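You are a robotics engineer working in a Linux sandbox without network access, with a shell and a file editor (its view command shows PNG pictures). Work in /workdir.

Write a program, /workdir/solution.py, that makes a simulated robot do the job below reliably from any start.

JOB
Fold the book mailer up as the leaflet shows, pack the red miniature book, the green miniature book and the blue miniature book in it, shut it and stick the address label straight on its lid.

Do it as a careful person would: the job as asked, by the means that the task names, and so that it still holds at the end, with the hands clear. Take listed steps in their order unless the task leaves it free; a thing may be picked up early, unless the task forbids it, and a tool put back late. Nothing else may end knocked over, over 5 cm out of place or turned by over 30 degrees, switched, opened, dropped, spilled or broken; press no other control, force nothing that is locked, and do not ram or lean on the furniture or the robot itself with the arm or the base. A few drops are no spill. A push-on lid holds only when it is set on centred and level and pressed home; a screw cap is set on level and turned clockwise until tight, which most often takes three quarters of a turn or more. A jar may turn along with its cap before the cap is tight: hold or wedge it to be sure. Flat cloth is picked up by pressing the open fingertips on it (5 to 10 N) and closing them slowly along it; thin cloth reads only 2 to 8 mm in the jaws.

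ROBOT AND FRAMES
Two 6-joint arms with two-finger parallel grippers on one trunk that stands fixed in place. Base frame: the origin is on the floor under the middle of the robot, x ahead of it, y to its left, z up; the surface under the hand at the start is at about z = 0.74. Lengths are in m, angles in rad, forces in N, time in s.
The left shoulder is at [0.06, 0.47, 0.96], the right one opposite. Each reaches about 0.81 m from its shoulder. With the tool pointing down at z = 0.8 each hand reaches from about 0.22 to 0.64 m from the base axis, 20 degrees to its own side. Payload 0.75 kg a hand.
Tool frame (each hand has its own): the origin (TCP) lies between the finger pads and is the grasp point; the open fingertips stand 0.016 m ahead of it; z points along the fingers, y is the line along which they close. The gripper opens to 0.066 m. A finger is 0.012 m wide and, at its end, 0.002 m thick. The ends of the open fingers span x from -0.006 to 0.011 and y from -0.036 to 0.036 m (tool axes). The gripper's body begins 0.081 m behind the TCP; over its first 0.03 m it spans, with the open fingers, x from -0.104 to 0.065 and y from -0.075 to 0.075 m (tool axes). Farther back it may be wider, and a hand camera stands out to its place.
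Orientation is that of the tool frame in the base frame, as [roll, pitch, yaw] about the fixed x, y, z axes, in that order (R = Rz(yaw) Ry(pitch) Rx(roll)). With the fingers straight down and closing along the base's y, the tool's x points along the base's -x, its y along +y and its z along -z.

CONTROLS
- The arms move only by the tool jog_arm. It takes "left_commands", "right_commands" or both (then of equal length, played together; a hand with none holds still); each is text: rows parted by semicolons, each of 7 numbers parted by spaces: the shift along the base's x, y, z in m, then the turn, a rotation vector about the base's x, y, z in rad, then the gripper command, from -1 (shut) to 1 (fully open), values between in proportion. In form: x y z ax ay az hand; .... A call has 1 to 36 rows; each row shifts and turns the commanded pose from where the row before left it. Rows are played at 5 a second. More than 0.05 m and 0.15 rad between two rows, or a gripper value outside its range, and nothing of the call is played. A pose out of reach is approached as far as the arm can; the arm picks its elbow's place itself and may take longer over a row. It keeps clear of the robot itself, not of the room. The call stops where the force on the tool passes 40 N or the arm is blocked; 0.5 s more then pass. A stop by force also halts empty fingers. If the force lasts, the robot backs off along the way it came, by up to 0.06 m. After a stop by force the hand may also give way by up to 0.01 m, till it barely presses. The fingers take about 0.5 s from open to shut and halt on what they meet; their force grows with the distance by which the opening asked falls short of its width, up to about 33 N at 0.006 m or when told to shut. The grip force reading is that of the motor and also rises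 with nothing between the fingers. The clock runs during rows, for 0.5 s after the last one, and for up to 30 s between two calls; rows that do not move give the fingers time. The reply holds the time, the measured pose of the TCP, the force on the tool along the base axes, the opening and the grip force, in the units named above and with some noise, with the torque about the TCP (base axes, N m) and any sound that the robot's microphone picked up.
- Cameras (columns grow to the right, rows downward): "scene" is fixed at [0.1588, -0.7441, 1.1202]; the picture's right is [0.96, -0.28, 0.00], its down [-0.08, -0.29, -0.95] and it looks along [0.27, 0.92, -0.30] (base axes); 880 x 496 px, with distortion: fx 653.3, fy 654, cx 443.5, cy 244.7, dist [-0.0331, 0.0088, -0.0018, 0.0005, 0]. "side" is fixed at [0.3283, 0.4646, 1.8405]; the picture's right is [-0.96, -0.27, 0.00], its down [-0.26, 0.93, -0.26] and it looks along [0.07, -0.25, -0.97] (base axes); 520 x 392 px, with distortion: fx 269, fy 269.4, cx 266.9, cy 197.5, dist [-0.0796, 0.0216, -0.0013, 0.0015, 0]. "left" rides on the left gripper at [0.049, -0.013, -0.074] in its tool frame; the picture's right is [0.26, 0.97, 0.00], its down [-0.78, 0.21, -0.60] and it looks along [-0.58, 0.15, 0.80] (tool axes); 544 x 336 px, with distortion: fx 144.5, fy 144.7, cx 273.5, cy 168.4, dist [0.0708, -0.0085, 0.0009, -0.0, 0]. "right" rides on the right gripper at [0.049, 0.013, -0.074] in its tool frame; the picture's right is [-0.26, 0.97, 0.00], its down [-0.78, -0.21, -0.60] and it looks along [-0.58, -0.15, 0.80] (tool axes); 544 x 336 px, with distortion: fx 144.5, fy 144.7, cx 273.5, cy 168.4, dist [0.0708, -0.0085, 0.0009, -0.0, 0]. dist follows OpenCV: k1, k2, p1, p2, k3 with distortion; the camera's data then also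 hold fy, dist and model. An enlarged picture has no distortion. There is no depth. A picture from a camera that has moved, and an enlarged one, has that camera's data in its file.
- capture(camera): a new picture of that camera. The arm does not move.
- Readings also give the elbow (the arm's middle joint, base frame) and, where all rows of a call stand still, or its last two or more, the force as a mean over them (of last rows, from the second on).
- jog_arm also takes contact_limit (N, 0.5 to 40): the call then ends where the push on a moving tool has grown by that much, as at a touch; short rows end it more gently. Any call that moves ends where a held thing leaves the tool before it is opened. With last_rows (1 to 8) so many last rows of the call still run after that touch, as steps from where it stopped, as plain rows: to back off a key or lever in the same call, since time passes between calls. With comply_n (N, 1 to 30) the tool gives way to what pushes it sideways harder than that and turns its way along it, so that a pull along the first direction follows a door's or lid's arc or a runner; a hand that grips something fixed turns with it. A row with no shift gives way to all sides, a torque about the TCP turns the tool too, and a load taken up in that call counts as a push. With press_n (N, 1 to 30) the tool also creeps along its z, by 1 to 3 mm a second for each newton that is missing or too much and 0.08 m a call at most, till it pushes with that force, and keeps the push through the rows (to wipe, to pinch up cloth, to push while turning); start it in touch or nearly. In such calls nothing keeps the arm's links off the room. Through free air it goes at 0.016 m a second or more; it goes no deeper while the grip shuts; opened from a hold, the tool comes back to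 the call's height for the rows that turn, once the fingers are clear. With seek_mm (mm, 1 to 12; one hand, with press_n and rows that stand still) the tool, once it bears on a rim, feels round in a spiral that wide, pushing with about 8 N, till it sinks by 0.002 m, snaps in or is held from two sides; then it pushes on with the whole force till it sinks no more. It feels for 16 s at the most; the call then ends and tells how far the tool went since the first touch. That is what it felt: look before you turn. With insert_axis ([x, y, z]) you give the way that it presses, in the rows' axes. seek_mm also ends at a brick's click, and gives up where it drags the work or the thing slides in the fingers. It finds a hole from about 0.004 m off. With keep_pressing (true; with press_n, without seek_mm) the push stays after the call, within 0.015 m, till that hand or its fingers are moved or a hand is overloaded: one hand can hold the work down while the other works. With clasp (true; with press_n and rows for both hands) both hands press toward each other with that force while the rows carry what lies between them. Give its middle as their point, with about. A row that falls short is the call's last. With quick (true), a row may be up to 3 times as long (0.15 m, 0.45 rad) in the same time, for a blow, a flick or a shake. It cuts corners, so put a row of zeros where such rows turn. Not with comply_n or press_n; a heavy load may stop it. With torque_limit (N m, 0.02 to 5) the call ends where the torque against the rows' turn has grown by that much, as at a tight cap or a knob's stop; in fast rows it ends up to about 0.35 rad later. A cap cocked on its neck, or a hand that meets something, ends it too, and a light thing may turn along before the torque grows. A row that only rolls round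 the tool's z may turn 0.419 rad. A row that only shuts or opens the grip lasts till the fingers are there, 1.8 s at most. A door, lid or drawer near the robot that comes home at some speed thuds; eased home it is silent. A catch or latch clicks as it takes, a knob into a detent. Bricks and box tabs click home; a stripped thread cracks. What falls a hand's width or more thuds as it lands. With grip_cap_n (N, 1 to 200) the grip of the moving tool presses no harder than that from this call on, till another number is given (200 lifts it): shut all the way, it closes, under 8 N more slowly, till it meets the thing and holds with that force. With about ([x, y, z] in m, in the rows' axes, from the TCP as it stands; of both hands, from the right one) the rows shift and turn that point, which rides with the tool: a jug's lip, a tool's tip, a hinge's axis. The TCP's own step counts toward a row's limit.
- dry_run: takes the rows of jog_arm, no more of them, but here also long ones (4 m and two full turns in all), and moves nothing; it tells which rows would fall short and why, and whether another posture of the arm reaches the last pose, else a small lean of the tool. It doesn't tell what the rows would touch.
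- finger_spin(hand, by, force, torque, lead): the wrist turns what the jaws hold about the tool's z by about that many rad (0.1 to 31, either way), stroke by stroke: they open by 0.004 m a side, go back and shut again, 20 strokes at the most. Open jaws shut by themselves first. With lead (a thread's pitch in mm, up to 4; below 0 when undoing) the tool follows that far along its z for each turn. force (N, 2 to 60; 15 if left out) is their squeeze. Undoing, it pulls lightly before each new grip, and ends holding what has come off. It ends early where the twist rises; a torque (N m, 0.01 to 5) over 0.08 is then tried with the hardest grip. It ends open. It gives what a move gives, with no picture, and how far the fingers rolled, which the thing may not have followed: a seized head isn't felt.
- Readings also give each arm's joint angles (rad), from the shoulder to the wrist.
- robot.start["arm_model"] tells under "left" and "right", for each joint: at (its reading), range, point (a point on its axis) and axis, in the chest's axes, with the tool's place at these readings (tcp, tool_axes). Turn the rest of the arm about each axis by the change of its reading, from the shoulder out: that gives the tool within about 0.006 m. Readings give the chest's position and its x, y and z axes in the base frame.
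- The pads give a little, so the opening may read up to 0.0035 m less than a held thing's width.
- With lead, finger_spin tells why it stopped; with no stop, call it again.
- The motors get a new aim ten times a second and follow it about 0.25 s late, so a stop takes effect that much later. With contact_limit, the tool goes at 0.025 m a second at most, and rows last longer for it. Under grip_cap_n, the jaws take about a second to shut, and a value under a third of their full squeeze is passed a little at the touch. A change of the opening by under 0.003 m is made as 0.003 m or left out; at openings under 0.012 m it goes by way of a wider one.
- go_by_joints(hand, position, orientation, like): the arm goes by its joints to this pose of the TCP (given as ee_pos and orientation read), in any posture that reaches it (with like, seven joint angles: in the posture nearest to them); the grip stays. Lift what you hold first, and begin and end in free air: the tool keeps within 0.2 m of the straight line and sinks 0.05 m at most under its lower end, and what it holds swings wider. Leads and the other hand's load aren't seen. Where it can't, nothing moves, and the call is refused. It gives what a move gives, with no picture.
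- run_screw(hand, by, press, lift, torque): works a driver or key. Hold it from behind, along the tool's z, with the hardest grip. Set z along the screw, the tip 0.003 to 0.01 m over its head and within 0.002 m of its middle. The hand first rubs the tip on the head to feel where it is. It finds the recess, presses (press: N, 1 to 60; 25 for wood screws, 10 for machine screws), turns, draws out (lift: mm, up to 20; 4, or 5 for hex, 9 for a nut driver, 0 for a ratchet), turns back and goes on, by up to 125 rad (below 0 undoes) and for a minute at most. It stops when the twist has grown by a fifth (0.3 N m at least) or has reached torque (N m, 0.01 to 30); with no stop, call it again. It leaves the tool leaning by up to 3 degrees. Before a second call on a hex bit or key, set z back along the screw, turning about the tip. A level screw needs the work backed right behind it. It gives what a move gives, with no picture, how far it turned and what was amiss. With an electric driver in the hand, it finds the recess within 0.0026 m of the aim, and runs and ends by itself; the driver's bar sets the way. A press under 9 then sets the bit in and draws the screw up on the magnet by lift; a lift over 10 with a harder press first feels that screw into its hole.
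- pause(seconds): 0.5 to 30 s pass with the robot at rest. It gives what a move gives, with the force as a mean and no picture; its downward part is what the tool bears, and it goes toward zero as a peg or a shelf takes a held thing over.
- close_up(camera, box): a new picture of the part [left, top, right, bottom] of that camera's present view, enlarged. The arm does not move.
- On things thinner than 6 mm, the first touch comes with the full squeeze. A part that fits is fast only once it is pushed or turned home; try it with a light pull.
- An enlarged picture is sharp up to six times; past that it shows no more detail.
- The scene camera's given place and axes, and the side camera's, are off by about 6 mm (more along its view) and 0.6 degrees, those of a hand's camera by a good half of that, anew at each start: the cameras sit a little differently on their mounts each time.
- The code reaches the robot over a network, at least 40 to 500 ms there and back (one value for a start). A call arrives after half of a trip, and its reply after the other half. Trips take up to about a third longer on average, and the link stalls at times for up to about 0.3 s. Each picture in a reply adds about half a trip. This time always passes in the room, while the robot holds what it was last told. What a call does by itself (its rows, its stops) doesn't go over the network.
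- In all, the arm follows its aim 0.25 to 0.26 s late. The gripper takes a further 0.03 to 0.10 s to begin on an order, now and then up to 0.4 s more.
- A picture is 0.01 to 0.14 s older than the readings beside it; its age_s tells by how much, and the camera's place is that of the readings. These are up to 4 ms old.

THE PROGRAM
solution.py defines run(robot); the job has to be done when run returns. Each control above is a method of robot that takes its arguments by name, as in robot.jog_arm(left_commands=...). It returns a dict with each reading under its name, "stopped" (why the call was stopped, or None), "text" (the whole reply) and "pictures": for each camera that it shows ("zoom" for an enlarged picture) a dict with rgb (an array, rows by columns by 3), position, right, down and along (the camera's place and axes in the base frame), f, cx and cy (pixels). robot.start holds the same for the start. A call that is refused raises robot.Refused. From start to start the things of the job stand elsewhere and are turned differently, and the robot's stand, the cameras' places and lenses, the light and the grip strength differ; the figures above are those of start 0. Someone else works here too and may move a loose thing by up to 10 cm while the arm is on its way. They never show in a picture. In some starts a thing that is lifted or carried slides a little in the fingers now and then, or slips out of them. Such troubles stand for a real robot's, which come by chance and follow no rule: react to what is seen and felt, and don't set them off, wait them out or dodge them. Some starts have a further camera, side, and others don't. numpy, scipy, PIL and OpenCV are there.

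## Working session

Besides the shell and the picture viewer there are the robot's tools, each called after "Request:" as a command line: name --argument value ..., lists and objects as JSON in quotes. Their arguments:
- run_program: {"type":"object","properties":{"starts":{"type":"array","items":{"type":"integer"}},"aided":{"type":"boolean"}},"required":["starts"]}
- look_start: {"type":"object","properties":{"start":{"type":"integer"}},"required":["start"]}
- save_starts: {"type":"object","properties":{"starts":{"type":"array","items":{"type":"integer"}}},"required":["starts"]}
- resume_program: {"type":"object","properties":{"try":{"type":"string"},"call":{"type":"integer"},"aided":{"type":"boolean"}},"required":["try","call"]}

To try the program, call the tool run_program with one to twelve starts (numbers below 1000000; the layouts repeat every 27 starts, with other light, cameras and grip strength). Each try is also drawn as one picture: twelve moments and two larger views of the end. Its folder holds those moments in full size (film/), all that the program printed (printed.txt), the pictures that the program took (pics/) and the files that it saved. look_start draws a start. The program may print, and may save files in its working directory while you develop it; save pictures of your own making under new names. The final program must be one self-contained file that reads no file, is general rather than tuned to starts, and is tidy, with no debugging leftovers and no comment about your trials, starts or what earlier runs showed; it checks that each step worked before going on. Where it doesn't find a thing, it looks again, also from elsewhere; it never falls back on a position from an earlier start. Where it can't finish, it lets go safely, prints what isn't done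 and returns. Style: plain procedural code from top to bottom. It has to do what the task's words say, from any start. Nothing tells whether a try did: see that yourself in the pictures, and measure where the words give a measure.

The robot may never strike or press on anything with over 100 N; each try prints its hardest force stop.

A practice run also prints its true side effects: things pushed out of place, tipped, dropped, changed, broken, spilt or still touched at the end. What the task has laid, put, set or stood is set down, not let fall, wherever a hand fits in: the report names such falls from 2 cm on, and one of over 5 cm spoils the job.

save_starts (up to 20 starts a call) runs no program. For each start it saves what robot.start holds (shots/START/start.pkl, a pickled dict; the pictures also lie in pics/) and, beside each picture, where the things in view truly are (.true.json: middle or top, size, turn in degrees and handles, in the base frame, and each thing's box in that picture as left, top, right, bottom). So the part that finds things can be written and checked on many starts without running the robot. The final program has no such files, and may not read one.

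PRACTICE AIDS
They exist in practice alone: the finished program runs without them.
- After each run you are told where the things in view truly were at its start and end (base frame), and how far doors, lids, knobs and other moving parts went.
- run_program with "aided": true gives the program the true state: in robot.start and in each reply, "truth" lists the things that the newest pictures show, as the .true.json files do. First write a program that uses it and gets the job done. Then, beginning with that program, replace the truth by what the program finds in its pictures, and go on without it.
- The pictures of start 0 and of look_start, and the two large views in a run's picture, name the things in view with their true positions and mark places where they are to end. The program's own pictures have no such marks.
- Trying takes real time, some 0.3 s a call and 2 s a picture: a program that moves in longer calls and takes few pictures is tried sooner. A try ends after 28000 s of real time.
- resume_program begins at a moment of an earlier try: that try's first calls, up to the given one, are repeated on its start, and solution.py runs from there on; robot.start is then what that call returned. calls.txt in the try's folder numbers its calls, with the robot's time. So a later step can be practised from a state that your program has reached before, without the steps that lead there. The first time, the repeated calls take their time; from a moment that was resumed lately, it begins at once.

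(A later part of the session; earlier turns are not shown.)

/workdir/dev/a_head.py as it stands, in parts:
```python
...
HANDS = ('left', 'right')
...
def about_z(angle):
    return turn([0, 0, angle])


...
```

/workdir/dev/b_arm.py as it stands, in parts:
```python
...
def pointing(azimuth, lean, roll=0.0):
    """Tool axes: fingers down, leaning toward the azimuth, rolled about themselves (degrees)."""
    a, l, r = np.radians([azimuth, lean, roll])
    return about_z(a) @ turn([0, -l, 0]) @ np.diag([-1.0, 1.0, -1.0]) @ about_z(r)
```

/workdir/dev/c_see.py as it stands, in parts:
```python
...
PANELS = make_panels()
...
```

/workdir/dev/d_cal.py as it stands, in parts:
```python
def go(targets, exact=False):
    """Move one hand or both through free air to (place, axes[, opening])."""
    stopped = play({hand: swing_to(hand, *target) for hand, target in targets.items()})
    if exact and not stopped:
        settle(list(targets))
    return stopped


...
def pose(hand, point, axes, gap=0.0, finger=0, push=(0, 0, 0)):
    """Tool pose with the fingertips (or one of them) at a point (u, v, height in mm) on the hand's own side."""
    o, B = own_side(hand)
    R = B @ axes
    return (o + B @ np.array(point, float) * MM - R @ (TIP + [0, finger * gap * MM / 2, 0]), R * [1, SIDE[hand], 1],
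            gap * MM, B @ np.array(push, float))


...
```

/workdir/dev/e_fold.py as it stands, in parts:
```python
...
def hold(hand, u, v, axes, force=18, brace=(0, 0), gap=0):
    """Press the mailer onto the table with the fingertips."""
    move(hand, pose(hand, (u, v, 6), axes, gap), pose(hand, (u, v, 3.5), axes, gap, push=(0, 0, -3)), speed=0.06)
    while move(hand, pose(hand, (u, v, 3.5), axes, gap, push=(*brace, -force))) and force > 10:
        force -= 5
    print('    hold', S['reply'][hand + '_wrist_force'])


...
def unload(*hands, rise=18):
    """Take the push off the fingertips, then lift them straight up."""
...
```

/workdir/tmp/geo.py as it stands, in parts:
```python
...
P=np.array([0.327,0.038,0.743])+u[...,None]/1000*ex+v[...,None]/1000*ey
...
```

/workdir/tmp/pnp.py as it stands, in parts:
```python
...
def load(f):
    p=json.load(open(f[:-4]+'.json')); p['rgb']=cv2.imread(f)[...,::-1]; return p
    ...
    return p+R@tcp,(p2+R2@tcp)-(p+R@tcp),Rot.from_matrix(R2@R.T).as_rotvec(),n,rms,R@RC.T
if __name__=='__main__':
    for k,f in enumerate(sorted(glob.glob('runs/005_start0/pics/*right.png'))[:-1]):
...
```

```bash
cd /workdir && cat dev/e_fold.py dev/z_dev.py exp/e17.py
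```

```text
# ---------------------------------------------------------------- working on the mailer


def move(hand, *poses, **pace):
    return play({hand: glide(hand, poses, **pace)})


def withdraw(hand, by, speed=0.12):
    """Draw the fingers back along themselves by so many mm."""
    p, R = true_pose(hand, S['aim'][hand])
    return move(hand, (p - by * MM * R[:, 2], R, S['grip'][hand], FREE), speed=speed)


def hold(hand, u, v, axes, force=18, brace=(0, 0), gap=0):
    """Press the mailer onto the table with the fingertips."""
    move(hand, pose(hand, (u, v, 6), axes, gap), pose(hand, (u, v, 3.5), axes, gap, push=(0, 0, -3)), speed=0.06)
    while move(hand, pose(hand, (u, v, 3.5), axes, gap, push=(*brace, -force))) and force > 10:
        force -= 5
    print('    hold', S['reply'][hand + '_wrist_force'])


def follow(hand, path, start, end, finger=0, speed=0.05, within=1.0, stray=None):
    """Lead a fingertip along path(angle) until it has truly come to the end; False if it strays off the path."""
    goal = tip_of(hand, path(end), finger)
    tangent = tip_of(hand, path(end + 0.5), finger) - tip_of(hand, path(end - 0.5), finger)
    aim = end
    for _ in range(5):
        steps = np.linspace(start, aim, 2 + int(abs(aim - start) / 6))[1:]
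        if move(hand, *[path(a) for a in steps], speed=speed):
            return False
        miss = goal - tip(hand, finger)
        lag = miss @ tangent / (tangent @ tangent)
        if stray is not None and miss @ stray < -1:
            return False
        if lag < within:
            return True
        start, aim = aim, min(aim + 1.3 * lag, end + 35)
    return lag < 3 * within


def scoop(hand, name, point, axes, angle, force):
    """Raise a flat panel by friction: one fingertip on the table presses on its edge, then rises with it."""
    inward, finger, point = cross(PANELS[name]['axis'], UP), lower_finger(axes), np.array([*point, 0.0])

    def path(a, push=force, out=0.0, down=0.0):
        x, r = swung(name, a, point - out * inward)
        return pose(hand, x, axes, 36, finger, push * r @ inward - down * UP)

    move(hand, pose(hand, point - 4 * inward + 3 * UP, axes, 36, finger), path(0, 0, 3, 2), path(0, 3, 0, 3),
         path(0, force, 0, 2), speed=0.02)
    return follow(hand, path, 0, angle, finger, speed=0.02, stray=inward / 7), path


def unload(*hands, rise=18):
    """Take the push off the fingertips, then lift them straight up."""
    rows = {}
    for hand in hands:
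        p, R = true_pose(hand, S['aim'][hand])
        p = np.r_[true_pose(hand, S['q'][hand])[0][:2], p[2]]
        gap = S['grip'][hand]
        rows[hand] = glide(hand, [(p, R, gap, FREE), (p + 4 * MM * UP, R, gap, FREE), (p + rise * MM * UP, R, gap, FREE)], 0.1)
    play(rows)


def slide(target, u=135):
    """Slide the open mailer over the table with a fingertip on either side flap."""
    start, axes = S['box'].copy(), pointing(160, 15)

    def fingers(part, height, force):
        S['box'] = start + part * (target - start)
        return {hand: pose(hand, (u, 0, height), axes, push=(0, 0, -force)) for hand in HANDS}

    def together(*stages, speed=0.04):
        play({hand: glide(hand, [stage[hand] for stage in stages], speed) for hand in HANDS})

    go({hand: t[:3] for hand, t in fingers(0, 20, 0).items()}, True)
    together(fingers(0, 5, 0), fingers(0, 3.5, 6))
    far = np.linalg.norm(target[:2] - start[:2]) + u * MM * abs(target[2] - start[2])
    together(*[fingers(f, 3.5, 6) for f in np.linspace(0, 1 + 6 * MM / max(far, 0.02), 2 + int(far / 0.007))[1:]])
    S['box'] = target.copy()
    unload(*HANDS, rise=30)


def raise_back(hand):
    """Get a finger under the lid by its wing and swing lid and back wall up."""
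    holder = OTHER[hand]
    on_lid, on_base = pointing(140, 20, 20), pointing(130, 22, -40)
    upright, flat = pointing(172, 14, 90), pointing(180, 55, 90)
    finger = lower_finger(upright)
    go({holder: pose(holder, (75, 170, 20), on_lid)[:3], hand: pose(hand, (153, 174, 12), upright, 36, finger)[:3]}, True)
    hold(holder, 75, 170, on_lid, brace=(-3, 0))
    cheat(hand, tag='held')
    ok, path = scoop(hand, 'right wing', (146, 174), upright, 23, 9)
    move(hand, path(12, 4), path(8, 0, 8), speed=0.03)
    unload(holder)

    def under(u, height):
        return pose(hand, (u, 180, height), flat, 66, finger)

    go({hand: under(154, 12)[:3], holder: pose(holder, (20, -10, 20), on_base)[:3]}, True)
    hold(holder, 20, -10, on_base)
    cheat(hand, tag='held')
    move(hand, under(151, 4), under(148, 2), under(136, 2), speed=0.02)
    move(hand, under(86, 3))

    def arc(a, u=86):
        x, r = swung('back', a, (u, 180, 0))
        return pose(hand, x, facing(pointing(180, 55 + 15 * min(1, a / 45))[:, 2], -finger * r[:, 2]), 66, finger)

    assume(back=70)
    move(hand, *[arc(a) for a in np.linspace(5, 92, 12)], speed=0.08)
    cheat(tag='up')
    assume(back=50)
    move(hand, arc(75), arc(60), arc(45), speed=0.08)
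    withdraw(hand, 75)
    unload(holder, rise=40)


def raise_front(hand):
    """Tip the base up by pressing the back wall down, set it down with a finger under the front wall, and crease that."""
    holder, on_base, axes = OTHER[hand], pointing(175, 30, 20), pointing(95, 27, -90)
    back = S['folds']['back']

    def on_back(a):
        return pose(holder, swung('back', a, (40, 100, 4))[0], on_base)

    def at(v, height, u=45):
        return pose(hand, (u, v, height), axes, 66, 1)

    def arc(a):
        return at(*swung('front', a, (0, -102, 0))[0][1:], np.interp(a, [60, 120], [45, 65]))

    go({holder: on_back(back + 35)[:3], hand: at(-122, 80)[:3]}, True)
    move(holder, *[on_back(a) for a in np.linspace(back + 5, back - 19, 4)], speed=0.06)
    move(hand, at(-118, 22), at(-105, 12), at(-88, 12), speed=0.08)
    move(holder, on_back(back + 5), pose(holder, (40, 22, 30), on_base), speed=0.08)
    hold(holder, 40, 18, on_base)
    cheat(hand, tag='held')
    assume(front=138)
    follow(hand, arc, 25, 138, 1, speed=0.06)
    cheat(hand, tag='over')
    assume(front=75)
    move(hand, *[arc(a) for a in (120, 100, 80, 60)], at(-100, 90), speed=0.1)
    unload(holder, rise=90)


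def crease_back(hand):
    """Take the lid between the fingers and fold the back wall well past upright."""
    holder, on_flap = OTHER[hand], pointing(180, 12, 170)

    def fork(a, u=78, wider=0):
        x, r = swung('back', a, (u, 145, max(0, u - 92) * 0.12 - wider / 2))
        return pose(hand, x, facing(pointing(180, np.interp(a, [90, 140], [54, 38]))[:, 2], r[:, 2]),
                    np.interp(a, [110, 140], [14, 22]) + wider, -1)

    back = S['folds']['back']
    go({holder: pose(holder, (205, 0, 25), on_flap, 60)[:3], hand: fork(back + 8, 165, 36)[:3]}, True)
    hold(holder, 205, 0, on_flap, gap=60)
    cheat(hand, tag='held')
    back = S['folds']['back']
    move(hand, fork(back, 155, 36), fork(back, 78, 36), fork(back), speed=0.08)
    assume(back=140)
    follow(hand, fork, back, 142, -1, speed=0.08)
    cheat(hand, tag='over')
    assume(back=72)
    move(hand, *[fork(a) for a in np.linspace(135, 74, 8)], fork(74, 78, 26), fork(74, 165, 26), speed=0.1)
    cheat(tag='back')

import pickle, base64, time, zlib
np.set_printoptions(precision=1, suppress=True, linewidth=200)
NCALL = [0]
class Counted:
    def __init__(self, robot): self.r = robot; self.start = robot.start; self.Refused = robot.Refused
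    def __getattr__(self, name):
        f = getattr(self.r, name)
        def call(**kw):
            NCALL[0] += 1
            out = f(**kw)
            if out.get('truth'): S['truth'] = out['truth']
            t = [l for l in out['text'].split('\n') if 'sound' in l or 'click' in l or 'heard' in l]
            if t: print('   SOUND', NCALL[0], t)
            return out
        return call
def checkpoint(name):
    d = {k: v for k, v in S.items() if k not in ('robot', 'sights', 'reply', 'truth')}
    d['ncall'] = NCALL[0]
    pickle.dump(d, open('ck_%s.pkl' % name, 'wb')); print('CK', name, 'call', NCALL[0], 't', S['reply']['clock'])
def begin(robot):
    robot = Counted(robot)
    if STATE:
        S.update(pickle.loads(zlib.decompress(base64.b64decode(STATE)))); S['robot'] = robot; NCALL[0] = S['ncall']
        S['reply'] = robot.start; S.setdefault('push', {h: FREE for h in HANDS})
    return robot
SHORT = {'front wall': 'F', 'back wall': 'B', 'lid': 'L', 'right front ear': 'RFe', 'right back ear': 'RBe', 'left front ear': 'LFe', 'left back ear': 'LBe',
         'right outer wall': 'Ro', 'right wall top': 'Rt', 'right inner wall': 'Ri', 'left outer wall': 'Lo', 'left wall top': 'Lt', 'left inner wall': 'Li', 'right lid wing': 'Rw', 'left lid wing': 'Lw'}
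def truth():
    o = []
    for t in S.get('truth', []):
        if 'now' in t and abs(t['now']) > 0.15: o.append('%s=%.1f' % (SHORT.get(t['name'][12:], t['name'][12:]), t['now']))
        if t['name'] == 'book mailer': o.append('box %s %d t%d' % (','.join('%d' % round(x * 1000) for x in t['centre']), t['yaw'], t['tilt']))
    return ' '.join(sorted(o))
def zoom_at(name, x, size=0.12):
    o, B = box_frame(); pic = S['pic0'][name]
    if name in HANDS: pic = dict(pic, q=S['q'][name])
    p, R = camera_pose(pic); c = (o + B @ (np.array(x) * MM) - p) @ R; m = pixels(pic, c); w = size * pic['f'] / c[2]; h = w * pic['size'][0] / pic['size'][1]
    w = min(w, pic['size'][1] / 2 - 1); h = min(h, pic['size'][0] / 2 - 1)
    m = np.clip(m, [w, h], [pic['size'][1] - w, pic['size'][0] - h])
    return look(name, [m[0] - w, m[1] - h, m[0] + w, m[1] + h])
def keep_pics(start):
    S['pic0'] = {n: dict({k: v for k, v in p.items() if k != 'rgb'}, size=p['rgb'].shape) for n, p in start['pictures'].items()}
def rep(tag, h, f=0, pic=None):
    if pic: zoom_at(*pic)
    B = box_frame()[1]
    print(tag, tip(h, f), 'F', -B.T @ S['reply'][h + '_wrist_force'], 'felt', B.T @ felt(h), truth() if pic else '')
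def angles(x, size=0.1, cam='side'):
    zoom_at(cam, x, size)
    return {SHORT.get(t['name'][12:], t['name'][12:]): t['now'] for t in S.get('truth', []) if 'now' in t}
def dry(targets):
    cmds = {}
    for h, poses in targets.items():
        p0, R0 = S['command'][h]; rows = []; q = S['aim'][h]
        for t in poses:
            q = posture(h, t[0], t[1]); p, R = chain(h, q)[:2]
            rows.append(' '.join('%.5f' % x for x in [*(p - p0), *turn_of(R @ R0.T), 2 * t[2] / OPEN - 1])); p0, R0 = p, R
        cmds[h + '_commands'] = ';'.join(rows)
    return S['robot'].dry_run(**cmds)
MOCK = False

LOCAL={'front':(0,-82.9),'back':(0,83.1),'lid':(0,164.5),'base':(0,0)}
for _n,_s in SIDE.items(): LOCAL.update({_n+' outer':(135*_s,0),_n+' top':(169.8*_s,0),_n+' inner':(203.9*_s,0),_n+' wing':(115.4*_s,164.3),_n+' front ear':(122.5*_s,-81.6),_n+' back ear':(122.5*_s,81.6)})
def pname(t): return t['name'][12:].replace(' wall top',' top').replace(' wall','').replace('lid wing','wing').replace(' flap','') or 'base'
LOCAL['tuck']=(0,242)
def true_state():
    T=[t for t in S.get('truth',[]) if t['name'].startswith('book mailer') and 'centre' in t and pname(t) in LOCAL]
    f=dict(S['folds']); f.update({pname(t):t['now'] for t in T if 'now' in t})
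    if len(T)<3: return S['box'],f
    seen=[pname(t) for t in T]
    free=['base']+[k for k in PANELS if k!='base' and (abs(f.get(k,0)-93)<0.05 or k not in seen and any(PANELS[n]['parent']==k for n in seen))]
    def res(x):
        F=panel_frames({**f,**dict(zip(free,x[3:]))}); o,B=box_frame(x[:3])
        return np.r_[np.concatenate([o+B@(F[pname(t)][0]@np.r_[LOCAL[pname(t)],0]*MM+F[pname(t)][1])-t['centre'] for t in T]),[(a-f.get(k,0))*1e-5 for k,a in zip(free,x[3:])]]
    r=least_squares(res,np.r_[S['box'],[f.get(k,0) for k in free]]); f.update(zip(free,r.x[3:]))
    if abs(f['base'])<1: f['base']=0
    if np.abs(r.fun).max()>.003: print('   misfit',np.abs(r.fun).max()*1000)
    return r.x[:3],f
def short(f): return ' '.join('%s=%.0f'%('tilt' if k=='base' else ''.join(w[0] for w in k.split()).upper(),v) for k,v in sorted(f.items()) if abs(v)>1.5)
def cheat(*cams,tag=''):
    if MOCK: return
    got={}; S['truth']=[]
    for c in ('side',)+cams:
        pic=zoom_at(c,(0,30,40),0.3) if c=='side' else look(c)
        got.update({t['name']:t for t in S['truth']}); S['truth']=list(got.values())
        if c!='side': SHOTS.append((pic,len(SHOTS)))
    S['box'],S['folds']=true_state()
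    for k,(pic,i) in enumerate(SHOTS):
        if not isinstance(i,tuple): SHOTS[k]=(pic,(S['box'],S['folds']))
    if SHOTS: pickle.dump(SHOTS,open('shots.pkl','wb'))
    print(' ',tag,short(S['folds']),'|',(S['box']*[1000,1000,57.296]),*[box_frame()[1].T@felt(h) for h in cams if h in HANDS])
SHOTS=[]
def assume(**f):
    S['folds'].update({k.replace('_',' '):v for k,v in f.items()})
def run(robot):
    robot=begin(robot)
    raise_front('left'); cheat(tag='front'); checkpoint('front')
    crease_back('left'); checkpoint('walls')
```

```bash
cd /workdir && cat geo.py mock.py build.py lib.py tmp/s2.py tmp/s3.py; ls runs | tail -8; ls exp; ls start0/pics
```

```text
# hand geometry + clearances (dev only); needs lib.py exec'd
import itertools
def hand_boxes(hand,gap):
    g=gap/MM/2; cy=13*SIDE[hand]
    b={'rail':(-20,20,-77,77,-98,-73),'plate':(-33,33,-77,77,-98,-92),'cam':(44,65,cy-12,cy+12,-90,-68),'camarm':(20,60,cy-6,cy+6,-100,-85),
       'mount':(-112,-35,-25,25,-135,-96),'body':(-35,33,-40,40,-165,-98),'wrist':(-25,25,-32,32,-225,-165)}
    for s in (-1,1):
        for k,(z0,z1) in enumerate(((8,17),(0,8),(-10,0),(-20,-10),(-32,-20),(-45,-32),(-73,-45))):
            d=16-z0; y0,y1=g+0.087*(16-z1),g+min(26,1.5+0.466*d)
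            b['f%d%d'%(s,k)]=(max(-27,-1.3-0.42*d),min(28,8.7+0.32*d),*sorted((s*y0,s*y1)),z0,z1)
    return list(b),np.array(list(b.values())).reshape(-1,3,2)*MM
def finger_points(gap):
    g=gap/MM/2; P=[]
    for s in (-1,1):
        for z in np.r_[17,np.arange(14,-73,-3.)]:
            d=17-z
            for x in np.linspace(max(-27,-1.3-0.42*d),min(28,8.7+0.32*d),3):
                P+=[(x,s*(g+0.087*d),z),(x,s*(g+min(26,1.5+0.466*d)),z)]
    return np.array(P)*MM
_G=np.array([c for c in itertools.product((0,.25,.5,.75,1),repeat=3) if sum(x in(0,1) for x in c)>=2])
def hand_points(hand,gap):
    names,B=hand_boxes(hand,gap); k=[i for i,n in enumerate(names) if n[0]!='f']
    P=(B[k,None,:,0]+_G[None]*(B[k,None,:,1]-B[k,None,:,0])).reshape(-1,3); F=finger_points(gap)
    return np.r_[P,F],np.array([names[i] for i in k for _ in _G]+['finger']*len(F))
def sdf(P,B):
    d=np.maximum(B[None,:,:,0]-P[:,None],P[:,None]-B[None,:,:,1])
    return np.linalg.norm(np.maximum(d,0),axis=2)+np.minimum(d.max(2),0)
def world_points(hand,q,gap):
    p,R=true_pose(hand,q); P,n=hand_points(hand,gap); return p+P@R.T,n
def arm_line(hand,q):
    pts=chain(hand,q)[2]; return pts[2]+np.linspace(0,1,12)[:,None]*(pts[4]-pts[2])
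def hands_clear(q,gap):
    best=(9,'')
    for a,b in (HANDS,HANDS[::-1]):
        P,n=world_points(a,q[a],gap[a]); p,R=true_pose(b,q[b]); names,B=hand_boxes(b,gap[b])
        d=sdf((P-p)@R,B); i,j=np.unravel_index(d.argmin(),d.shape); best=min(best,(d[i,j],'%s %s-%s'%(a[0],n[i],names[j])))
        d=sdf((arm_line(a,q[a])-p)@R,B)-0.03; best=min(best,(d.min(),a[0]+' forearm'))
    return best
OBST={'feeder':(.395,-.266,-94,.12,.135,.076),'board':(.572,.448,7,.12,.32,.028)}
STAND=np.array([[[-.5,.17],[-.7,.7],[0,.83]]])
def room_clear(hand,q,gap):
    P,n=world_points(hand,q,gap); d=sdf(P,STAND)[:,0]; body=n!='finger'
    low=((P[body,2]-TABLE).min(),n[body][P[body,2].argmin()])
    for name,(x,y,yaw,a,b,h) in OBST.items():
        e=sdf((P-[x,y,TABLE])@about_z(np.radians(yaw)),np.array([[[-a/2,a/2],[-b/2,b/2],[0,h]]]))[:,0]; low=min(low,(e.min(),n[e.argmin()]+'-'+name))
    return (d.min(),n[d.argmin()]),low
def _grid(O):
    x,y=np.meshgrid(np.arange(O[:,0].min(),O[:,0].max(),.007),np.arange(O[:,1].min(),O[:,1].max(),.007)); P=np.c_[x.ravel(),y.ravel()]
    P=P[[cv2.pointPolygonTest((O/MM).astype('f4'),tuple(p/MM),False)>0 for p in P]]
    E=[a+(b-a)*f for a,b in zip(O,np.roll(O,-1,0)) for f in np.arange(0,1,.005/np.linalg.norm(b-a))]
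    P=np.r_[P,E]; return np.c_[P,0*P[:,0]]
GRID={k:_grid(p['outline']) for k,p in PANELS.items()}
def panel_clear(hand,q,gap,folds,only=None):
    """per panel: (distance of fingers, distance of body)"""
    p,Q=true_pose(hand,q); names,Bx=hand_boxes(hand,gap); fin=np.array([n[0]=='f' for n in names]); o,B=box_frame(); out={}
    for name,(R,t) in panel_frames(folds).items():
        if only is not None and name not in only: continue
        d=sdf(((GRID[name]@R.T+t)@B.T+o-p)@Q,Bx).min(0)-HALF; out[name]=(d[fin].min(),d[~fin].min())
    return out
def raised(f): return [k for k,(R,t) in panel_frames(f).items() if R[2,2]<0.999 or abs(t[2])>1e-4]
def draw(q,gap,folds,views=((-60,25),(-90,0),(0,0),(-90,89)),size=300,scale=700,centre=(0,0,.07)):
    o,B=box_frame(); faces=[]
    for name,(R,t) in panel_frames(folds).items():
        O=PANELS[name]['outline']; faces.append((np.c_[O,0*O[:,0]]@R.T+t,(110,170,215),0))
    for h in q:
        p,R=true_pose(h,q[h]); names,Bx=hand_boxes(h,gap[h]); col=(200,120,60) if h=='left' else (80,80,200)
        for b in Bx:
            for ax in range(3):
                for s in (0,1):
                    i,j=[k for k in range(3) if k!=ax]; C=np.zeros((4,3)); C[:,ax]=b[ax,s]; C[:,i]=b[i,[0,1,1,0]]; C[:,j]=b[j,[0,0,1,1]]
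                    faces.append(((p+C@R.T-o)@B,col,1))
    ims=[]
    for az,el in views:
        a,e=np.radians([az,el]); w=np.array([np.cos(a)*np.cos(e),np.sin(a)*np.cos(e),np.sin(e)]); r=np.array([-np.sin(a),np.cos(a),0]); u=np.cross(w,r)
        im=np.full((size,size,3),255,'u1')
        for F,col,k in sorted(faces,key=lambda f:(f[0]@w).mean()):
            X=np.round((np.c_[(F-centre)@r,-(F-centre)@u]*scale+size/2)*8).astype('i4'); ov=im.copy(); cv2.fillPoly(ov,[X],col,cv2.LINE_AA,3); im=cv2.addWeighted(ov,.55,im,.45,0); cv2.polylines(im,[X],True,(40,40,40),1,cv2.LINE_AA,3)
        ims.append(im)
    return np.hstack(ims)
def reach(hand,t):
    p,R=t[:2]; d=np.linalg.norm(p-0.2*R[:,2]-S['model'][hand]['point'][1])
    try: q=np.degrees(posture(hand,p,R)).round().astype(int).tolist()
    except Trouble: q=None
    return '%.3f %s'%(d,q)
def search(hand,gen,score,n=400,top=6,seed=0):
    rng=np.random.default_rng(seed); out=[]
    def ev(x):
        t=gen(*x)
        try: q=posture(hand,*t[:2])
        except Trouble: return None
        if np.linalg.norm(t[0]-0.2*t[1][:,2]-S['model'][hand]['point'][1])>0.585 or q[4]<0.3 or abs(q[5])>2.8: return None
        a,b=room_clear(hand,q,t[2]); return min(score(q,t[2]),a[0]-0.012,b[0]+0.01),q
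    lo,hi=np.array(gen.range,float).T
    for i in range(n):
        x=rng.uniform(lo,hi) if i<n*.6 or not out else np.clip(sorted(out,key=lambda o:-o[0])[rng.integers(min(5,len(out)))][1]+rng.normal(size=len(lo))*(hi-lo)*.07,lo,hi)
        r=ev(x.round())
        if r: out.append((r[0],x.round(),r[1]))
    for s,x,q in sorted(out,key=lambda o:-o[0])[:top]: print('%.0f'%(s*1000),x.astype(int).tolist(),np.degrees(q).round().astype(int).tolist())
def clear_of(hand,q,gap,foldsets,skip=()):
    return min(min(v) for f in foldsets for k,v in panel_clear(hand,q,gap,f,raised(f)).items() if k not in skip)
def versus(hand,q,gap,others):
    return min(hands_clear({hand:q,OTHER[hand]:posture(OTHER[hand],*t[:2])},{hand:gap,OTHER[hand]:t[2]})[0] for t in others)
def parts_clear(hand,q,gap,folds,finger=0,touch=()):
    """least clearance (m, what) to the card; the working finger (0: both) may touch the named panels"""
    p,Q=true_pose(hand,q); names,Bx=hand_boxes(hand,gap); o,B=box_frame(); best=(9,'')
    work=np.array([n[0]=='f' and (finger==0 or (n[1]=='-')==(finger*SIDE[hand]<0)) for n in names]); fin=np.array([n[0]=='f' for n in names]); up=raised(folds)
    for name,(R,t) in panel_frames(folds).items():
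        d=sdf(((GRID[name]@R.T+t)@B.T+o-p)@Q,Bx).min(0)-HALF
        if name in touch: d[work]=9
        if name not in up: d[fin]=9
        best=min(best,(d.min(),names[d.argmin()]+'/'+name))
    return best
def own(hand,f):
    sw=(lambda k:k) if hand=='right' else (lambda k:k.replace('right','X').replace('left','right').replace('X','left'))
    return {sw(k):v for k,v in f.items()} if isinstance(f,dict) else [sw(k) for k in f]
def rate(hand,steps,other=None):
    """steps: (pose, folds, finger, touch) in own-side names; other: pose(s) of the other hand"""
    worst=(9,''); q=None; oq=[(posture(OTHER[hand],*t[:2]),t[2]) for t in other or []]
    for k,(t,f,fin,touch) in enumerate(steps):
        try: q=posture(hand,*t[:2])
        except Trouble: return (-1,'reach %d'%k),None
        a,b=room_clear(hand,q,t[2]); c=parts_clear(hand,q,t[2],own(hand,f),fin,own(hand,touch))
        L=[(a[0]-0.015,'stand '+a[1]),(b[0],'low '+b[1]),c,(0.6-np.linalg.norm(t[0]-0.2*t[1][:,2]-S['model'][hand]['point'][1]),'far'),((q[4]-0.25)*0.15,'wrist'),((2.95-abs(q[5]))*0.1,'twist'),((1.75-abs(q[3]))*0.1,'roll')]
        for qq,g in oq: d=hands_clear({hand:q,OTHER[hand]:qq},{hand:t[2],OTHER[hand]:g}); L.append((d[0]-0.015,d[1]))
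        m=min(L); worst=min(worst,(m[0],'%s @%d'%(m[1],k)))
    return worst,q
def best(hands,gen,ranges,n=250,top=3,seed=0,other=None):
    rng=np.random.default_rng(seed); lo,hi=np.array(ranges,float).T; out=[]
    for i in range(n):
        x=rng.uniform(lo,hi) if i<n*.35 else np.clip(out[rng.integers(min(4,len(out)))][1]+rng.normal(size=len(lo))*(hi-lo)*(.12 if i<n*.7 else .05),lo,hi)
        x=x.round(); w=(9,'')
        for h in hands:
            r,q=rate(h,gen(h,*x),other(OTHER[h]) if other else None); w=min(w,(r[0],h[0]+' '+r[1]))
            if out and len(out)>4 and w[0]<out[4][0][0]: break
        out.append((w,x)); out.sort(key=lambda o:-o[0][0])
    for w,x in out[:top]: print('%.0f'%(w[0]*1000),w[1],x.astype(int).tolist())
    return out[0][1]
# python3 mock.py : runs solution.py kinematically; reports reach, wrist conditioning, clearances for each play()
import sys,traceback
G={'__name__':'sol'}; exec(compile(open('solution.py').read(),'solution.py','exec'),G); exec(open('geo.py').read(),G); globals().update(G)
FR=[]; V='-v' in sys.argv
def line():
    f=[x for x in traceback.extract_stack() if x.filename=='solution.py' and x.name not in('go','mv','<lambda>','move','settle')]
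    return '%s:%d'%(f[-1].name,f[-1].lineno)
def fplay(tracks,**o):
    n=max(len(r) for r in tracks.values()); w={}
    def low(k,v): w[k]=min(w.get(k,(9,'')),v)
    for k in range(n):
        for h,rows in tracks.items():
            q,gap,push=rows[min(k,len(rows)-1)]
            low('jump '+h,(-np.abs(q-S['aim'][h]).max(),'')); low('wrist '+h,(abs(q[4]),''))
            S['aim'][h]=q; S['q'][h]=q.copy(); S['grip'][h]=gap; S['push'][h]=push; S['command'][h]=S['read'][h]=chain(h,q)[:2]; S['reply'][h+'_finger_gap']=gap
            if k%2==0 or k==n-1:
                a,b=room_clear(h,q,gap); low('stand '+h,a); low('table '+h,b)
        if k==n-1 and S.get('folds'):
            for h in HANDS:
                for name,v in panel_clear(h,S['q'][h],S['grip'][h],S['folds']).items(): low('card '+h,(v[1],name))
        if k%2==0 or k==n-1: low('hands',min(hands_clear(S['q'],S['grip']),hands_clear({h:S['q'][h]+levers(h,S['q'][h])@S['push'][h]/STIFFNESS for h in HANDS},S['grip'])))
    lim={'jump':-0.3,'wrist':0.25,'stand':0.025,'table':0.008,'hands':0.02,'card':0.006}
    bad=['%s %d %s'%(k,v[0]*(57.3 if k[0] in 'jw' else 1000),v[1]) for k,v in w.items() if v[0]<lim[k.split()[0]]]
    S['reply']['clock']+=n*0.2+0.8
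    if bad or V: print(len(FR),line(),n,'; '.join(bad),*([h[0]+str(np.degrees(S['q'][h]).round().astype(int).tolist()) for h in tracks] if V else []))
    FR.append((line(),dict(S['q']),dict(S['grip']),dict(S.get('folds',{})),S['box'].copy()))
def fjump(h,q): S['aim'][h]=q; S['q'][h]=q.copy(); S['command'][h]=S['read'][h]=chain(h,q)[:2]
class Any(dict):
    def __missing__(s,k): return np.zeros(3) if 'force' in k and 'wrist' in k or 'moment' in k else 50.0
class Rb:
    start=Any(); Refused=Exception
    def __getattr__(s,n): return lambda **k: Any(text='',stopped=None)
G.update(play=fplay,jump=fjump,settle=lambda *a,**k:None,look=lambda *a,**k:None,zoom_at=lambda *a,**k:None,angles=lambda *a,**k:Any(),checkpoint=lambda *a:None,MOCK=True)
if '-q' in sys.argv: G['print']=lambda *a,**k:None
try: G['run'](Rb())
except Exception: traceback.print_exc(limit=-3)
print('time',S['reply']['clock']-50)
pick=[int(a) for a in sys.argv[1:] if a.lstrip('-').isdigit()]
if pick:
    ims=[]
    for i in pick:
        S['box']=FR[i][4]; ims.append(draw(*FR[i][1:4]))
    cv2.imwrite('tmp/a.png',np.vstack(ims))
import sys,glob,base64,zlib,re
# build.py exp.py [checkpoint.pkl]
parts=[open(f).read() for f in sorted(glob.glob('dev/[a-y]_*.py'))]
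st=''
if len(sys.argv)>2:
    import pickle
    st=base64.b64encode(zlib.compress(open(sys.argv[2],'rb').read())).decode(); print('resume call',pickle.load(open(sys.argv[2],'rb'))['ncall'])
src=''.join(parts)+open('dev/z_dev.py').read()+'\nSTATE=%r\n'%st+open(sys.argv[1]).read()
compile(src,'solution.py','exec'); open('solution.py','w').write(src)
import glob
for _f in sorted(glob.glob('/workdir/dev/[a-y]_*.py')): exec(compile(open(_f).read(),_f,'exec'))
import pickle
np.set_printoptions(precision=1,suppress=True,linewidth=200)
exec(open('/workdir/geo.py').read())
exec(open('lib.py').read())
S.update(pickle.load(open('runs/008_start15/ck_cal.pkl','rb')))
S['box']=np.array([.41,.035,np.radians(-90)])
OBST.pop('feeder')
import sys
wall=sys.argv[1]; s=1 if wall=='back' else -1; ear='right %s ear'%wall
def at(a,e,sv,off):
    R,t=panel_frames({wall:a,ear:e})[ear]; return (R@np.array([137,s*(51.5+sv),-off])*MM+t)/MM+[0,0,1.5]
def gen(h,a0,l0,r0,a1,l1,r1):
    out=[]
    for a,e,f,off,touch in ((70,-5,0,22,0),(88,10,0,6,1),(85,60,.45,4,1),(72,125,1,4,1)):
        A=pointing(a0+f*(a1-a0),l0+f*(l1-l0),r0+f*(r1-r0)); F={'front':72,'back':72,wall:a,ear:e}
        out.append((pose(h,at(a,e,24,off),A),F,0,[ear] if touch else []))
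    return out
best(HANDS,gen,[(150,215),(15,50),(-100,100),(120,200),(8,40),(-100,100)] if s>0 else [(100,200),(5,35),(-100,100),(100,200),(5,35),(-100,100)],n=300)
exec(open('lib.py').read())
S.update(pickle.load(open('runs/008_start15/ck_cal.pkl','rb')))
for y in (-.02,.1):
  S['box']=np.array([.42,y,np.radians(-90)])
  for a,az,lean in ((120,180,45),(120,170,40),(150,180,35),(150,170,35),(174,180,30),(174,170,30),(174,180,22),(174,160,32)):
        x, r = swung('back', a, (80, 150, 1.5))
        t=pose('right', x, facing(pointing(az, lean)[:, 2], r[:, 2]), 14); print(y,a,az,lean,reach('right',t))
S['box']=np.array([.42,.035,np.radians(-90)])
for a,v,lean in ((33,150,58),(45,160,65),(60,175,70),(90,180,72),(120,175,70),(140,160,62),(160,150,54),(174,148,50)):
    x, r = swung('back', a, (80, v, 1.5))
    t=pose('right', x, facing(pointing(180, lean)[:, 2], -r[:, 2]), 14); print(a,reach('right',t),rate('right',[(t,dict(back=a,front=min(38,(180-a)*2.5)),0,['lid','right wing'])])[0])
025_start15
026_start15
027_start15
028_start15
029_start15
030_start15
031_start15
032_start15
e1.py
e10.py
e11.py
e12.py
e13.py
e14.py
e15.py
e16.py
e17.py
e2.py
e3.py
e4.py
e5.py
e6.py
e7.py
e8.py
e9.py
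000_left.json
000_left.png
000_right.json
000_right.png
000_scene.json
000_scene.png
000_side.json
000_side.png
```

View /workdir/start0/pics/000_scene.png

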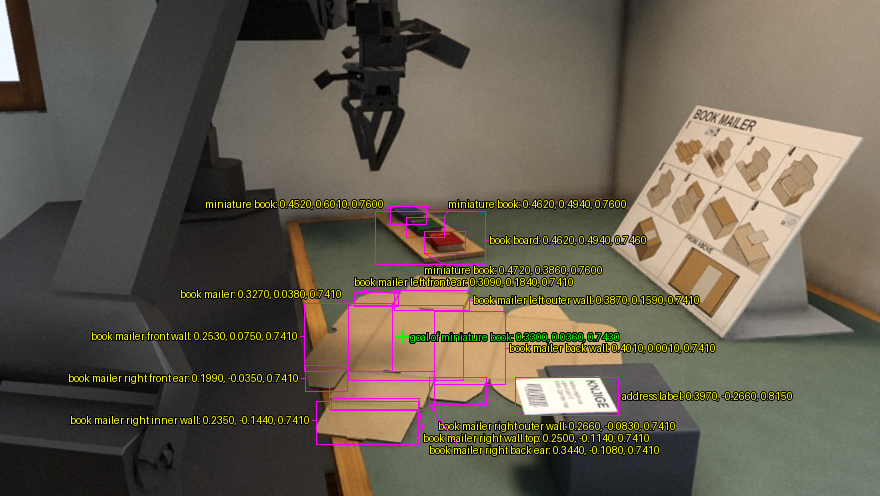

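```bash
cd /workdir && python3 build.py exp/e17.py runs/031_start15/ck_slid.pkl && time python3 mock.py -q -v; cat runs/032_start15/printed.txt | tail -30
```

```text
resume call 57
0 raise_front:754 8  r[41, 50, 66, 28, 46, -42] l[68, 24, 104, -33, 43, 0]
1 raise_front:755 6 card right -5 right wing r[39, 59, 54, 28, 49, -42]
2 raise_front:756 8 card right -5 right wing l[64, 34, 102, -38, 34, 4]
3 raise_front:757 6  r[45, 46, 77, 32, 38, -44]
4 hold:637 4  r[45, 49, 78, 34, 35, -47]
5 hold:638 3  r[45, 49, 78, 34, 35, -47]
6 follow:650 20 hands 18 r plate-mount l[54, 34, 96, -33, 35, -11]
7 raise_front:764 7  l[65, 24, 101, -31, 44, -4]
8 unload:683 9  r[45, 39, 77, 27, 44, -38]
9 crease_back:778 23 table right -11 finger-feeder; hands 13 r plate-mount r[35, 32, 101, 15, 41, 103] l[13, 41, 91, 70, 56, -79]
10 hold:637 3 table right -19 finger-feeder r[35, 35, 102, 16, 38, 102]
11 hold:638 3 table right -19 finger-feeder r[35, 35, 102, 16, 38, 102]
12 crease_back:782 8  l[21, 49, 78, 71, 51, -62]
13 follow:650 19  l[35, 27, 114, 67, 31, -144]
14 crease_back:787 22  l[13, 33, 104, 73, 54, -109]
time 41.80000000000001
  held B=34 F=39 RW=10 | [411.8  31.  -88.7] [ 0.8 -1.1  0.7]
   misfit 7.554698030451279
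  100 B=94 F=36 LO=2 L=3 RW=10 | [409.5  32.1 -89.2] [-4.3  1.4  0.2]
   misfit 3.871044386644096
  120 B=115 tilt=2 F=40 L=2 RO=2 RT=2 RW=-8 | [408.2  31.2 -89.5] [-4.8  0.2 -0.3]
  140 B=134 F=40 RBE=-2 RT=3 RW=-19 | [408.6  30.6 -89.5] [-8.   2.3 -1.7]
  155 B=142 F=40 LBE=-11 L=8 RBE=-11 RT=3 RW=-36 | [408.7  30.7 -89.5] [ -9.3   2.3 -12. ]
  171 B=150 F=33 LBE=-29 L=28 RBE=-29 RT=3 RW=-48 | [408.7  30.7 -89.5] [-8.1  1.6 -6.3]
stopped: stopped in row 3 (left hand): the force on the tool passed its limit at 45 N (the readings are from after the stop); the commanded pose is now the measured one
  back B=149 F=33 LBE=-34 L=21 RBE=-34 RT=3 RW=-47 | [408.8  30.6 -89.5]
stopped: stopped in row 3 (right hand): the force on the tool passed its limit at 40 N (the readings are from after the stop); the commanded pose is now the measured one
  over B=162 F=33 LBE=-34 L=-34 RBE=-74 RI=-3 RO=3 RT=-3 RW=-30 | [ 502.2   35.7 -166.4] [ -5.1  -1.8 -17. ]
Traceback (most recent call last):
  File "solution.py", line 902, in run
    crease_walls('right'); checkpoint('walls')
    ~~~~~~~~~~~~^^^^^^^^^
  File "solution.py", line 802, in crease_walls
    move(hand, *[arc(a) for a in np.linspace(166, 70, 9)], pose(hand, (30, -85, 100), pointing(90, 25, 15)), speed=0.08)
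    ~~~~^^^^^^^^^^^^^^^^^^^^^^^^^^^^^^^^^^^^^^^^^^^^^^^^^^^^^^^^^^^^^^^^^^^^^^^^^^^^^^^^^^^^^^^^^^^^^^^^^^^^^^^^^^^^^^^^
  File "solution.py", line 626, in move
    return play({hand: glide(hand, poses, **pace)})
                       ~~~~~^^^^^^^^^^^^^^^^^^^^^
  File "solution.py", line 237, in glide
    raise Trouble('the %s hand cannot reach %s' % (hand, np.round(p, 3)))
<run_path>.Trouble: the right hand cannot reach [0.5 0.  0.8]
real	0m1.842s
user	0m1.835s
sys	0m0.135s
```

```bash
cd /workdir && ls shots/7 shots/7/pics tmp | head -60; python3 -c "
import json
for t in json.load(open('shots/7/pics/000_scene.true.json'))[:30] if isinstance(json.load(open('shots/7/pics/000_scene.true.json')),list) else [json.load(open('shots/7/pics/000_scene.true.json'))]:
    s=json.dumps(t)
    if 'mailer ' not in s[:30]: print(s[:400])
"
```

```text
shots/7:
pics
start.pkl

shots/7/pics:
000_left.json
000_left.png
000_left.true.json
000_right.json
000_right.png
000_right.true.json
000_scene.json
000_scene.png
000_scene.true.json
000_side.json
000_side.png
000_side.true.json

tmp:
a.png
cal.pkl
cal.py
cal2.py
d0.png
d1.png
d2.png
d3.png
d4.png
d5.png
d6.png
fr.py
geo.py
kin.py
l.txt
loc.py
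m0.png
m1.png
m2.png
mont.py
o1
o2
pnp.py
r.txt
rect_raw.png
s1.py
s2.py
s3.py
stiff.py
top.py
{"time_s": 0.0, "things": [{"name": "book mailer", "centre": [0.335, 0.048, 0.741], "size": [0.206, 0.103, 0.003], "yaw": -74.0, "tilt": 0, "foot_top_z": [0.74, 0.743], "box": [307, 328, 433, 387]}, {"name": "miniature book", "centre": [0.496, 0.317, 0.76], "size": [0.054, 0.078, 0.016], "yaw": -25.0, "tilt": 0, "foot_top_z": [0.752, 0.768], "box": [415, 280, 452, 300]}, {"name": "book mailer insi
```

```bash
cd /workdir && cat > tmp/lay.py <<'EOF'
exec(open('lib.py').read())
import json
def things(n):
    T={}
    for f in glob.glob('shots/%d/pics/*.true.json'%n):
        for t in json.load(open(f))['things']:
            if 'centre' in t: T[(t['name'],tuple(t['centre']))]=t
    return list(T.values())
if __name__=='__main__':
  ims=[]
  for n in range(27):
    im=np.full((300,220,3),255,'u1')
    def px(P): return np.round(np.c_[(P[:,0]-.12)*280,(0.66-P[:,1])*280]*8).astype('i4')
    T=things(n)
    for t in T:
        if t['name'].startswith('book mailer'): continue
        a,b=np.array(t['size'][:2])/2; P=np.array([[a,b],[-a,b],[-a,-b],[a,-b]])@about_z(np.radians(t['yaw']))[:2,:2].T+t['centre'][:2]
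        cv2.polylines(im,[px(P)],True,(0,0,200) if 'book' in t['name'] else (0,0,0),1,cv2.LINE_AA,3)
    m=[t for t in T if t['name']=='book mailer'][0]
    for p in PANELS.values(): cv2.polylines(im,[px(p['outline']@about_z(np.radians(m['yaw']))[:2,:2].T+m['centre'][:2])],True,(30,130,200),1,cv2.LINE_AA,3)
    for x in (.17,.41): cv2.polylines(im,[px(np.array([[x,-1],[x,1]]))],False,(200,200,200),1,cv2.LINE_AA,3)
    cv2.polylines(im,[px(np.array([[0,0],[1,0.]]))],False,(200,200,200),1,cv2.LINE_AA,3)
    cv2.putText(im,str(n),(3,14),0,.5,(0,0,0)); im[:,-1]=0; im[-1]=0; ims.append(im)
  cv2.imwrite('tmp/a.png',np.vstack([np.hstack(ims[i:i+9]) for i in (0,9,18)]))
  print({t['name']:t['size'] for t in things(7) if 'mailer' not in t['name']})
EOF
python3 tmp/lay.py
```

```text
{'miniature book': [0.054, 0.078, 0.016], 'address label': [0.06, 0.08, 0.0], 'book board': [0.12, 0.32, 0.012]}
```

View /workdir/tmp/a.png

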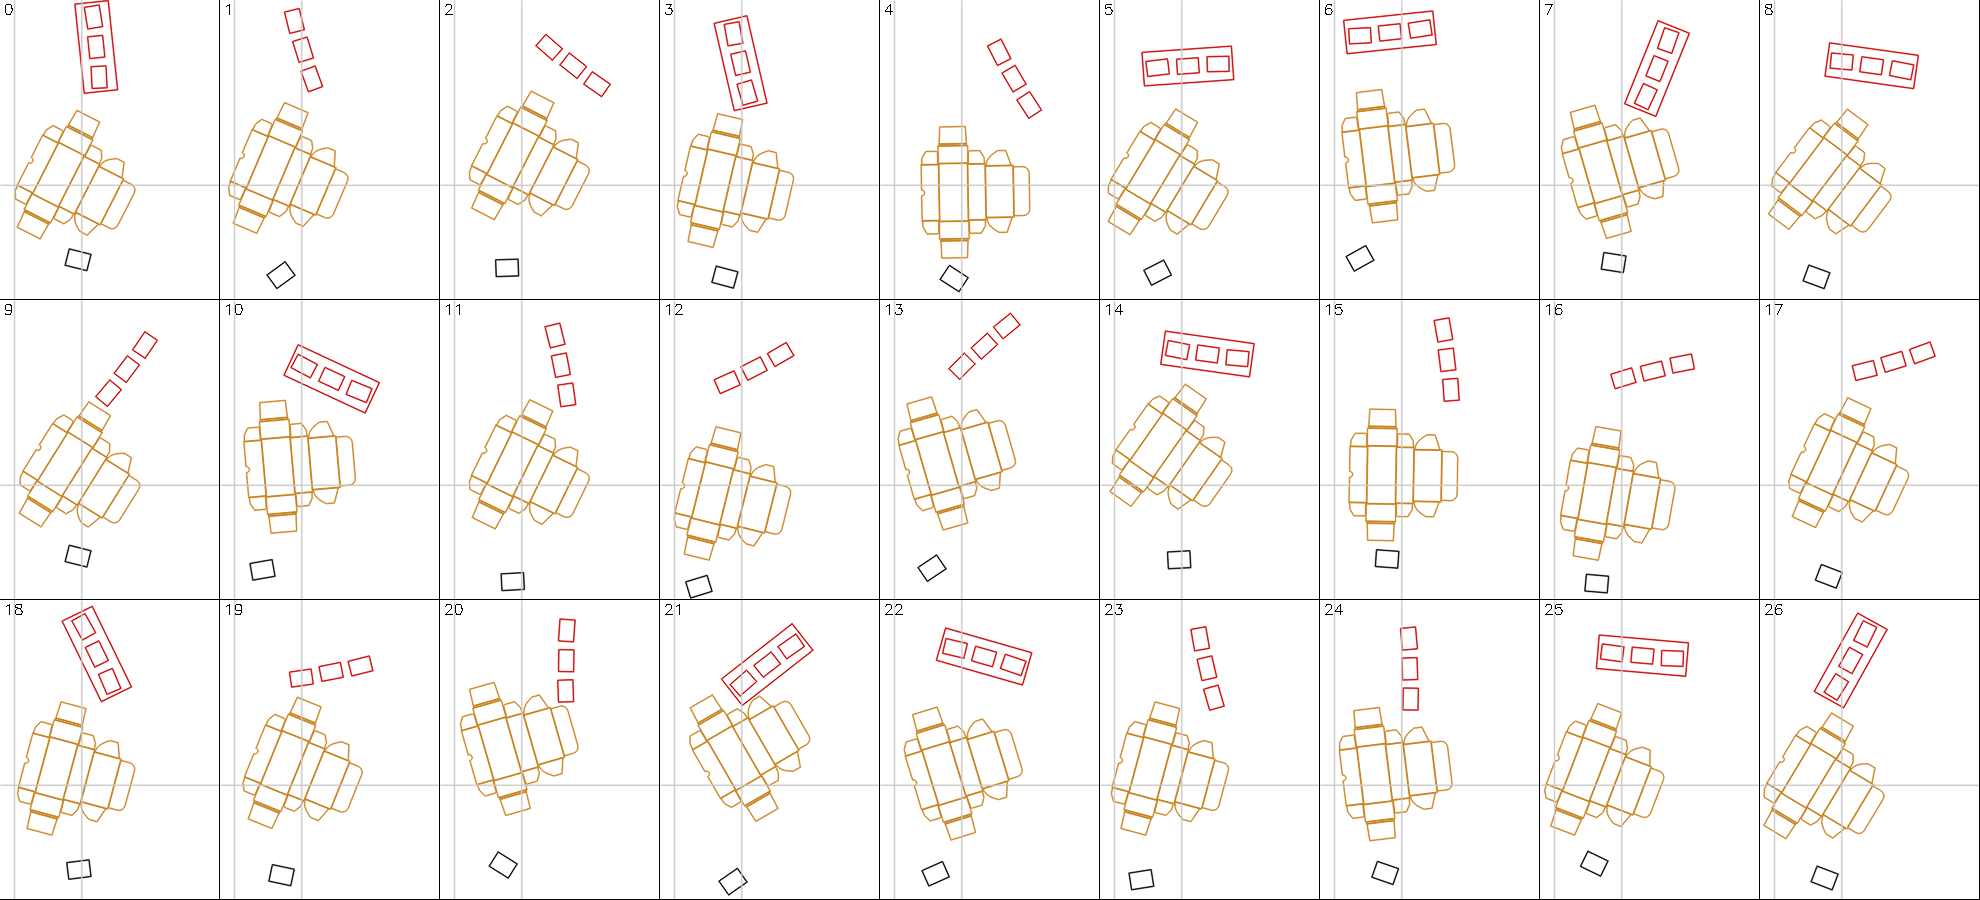

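```bash
cd /workdir && python3 - <<'EOF'
import re
s=open('dev/e_fold.py').read()
s=s.replace("pointing(180, 12, 170)","pointing(180, 4, 170)").replace("(205, 0, 25)","(188, 0, 25)").replace("hold(holder, 205, 0","hold(holder, 188, 0")
s=s.replace("np.interp(a, [60, 120], [45, 65])","np.interp(a, [60, 120], [45, 70])")
s=s.replace("""    go({holder: pose(holder, (188""","""    go({holder: pose(holder, (188""")
s=s.replace("""    unload(holder, rise=90)
""","""    unload(holder, rise=60)
    go({h: pose(h, (150, -20, 120), pointing(160, 20))[:2] for h in HANDS})
""")
open('dev/e_fold.py','w').write(s)
EOF
python3 build.py exp/e17.py runs/031_start15/ck_slid.pkl && python3 mock.py -q
```

```text
resume call 57
1 raise_front:755 6 card right -5 right wing
2 raise_front:756 8 card right -5 right wing
6 follow:650 20 hands 18 r plate-mount
10 crease_back:779 24 table right 3 finger-feeder
11 hold:637 3 table right 3 finger-feeder
12 hold:638 3 table right 3 finger-feeder
time 44.000000000000014
```

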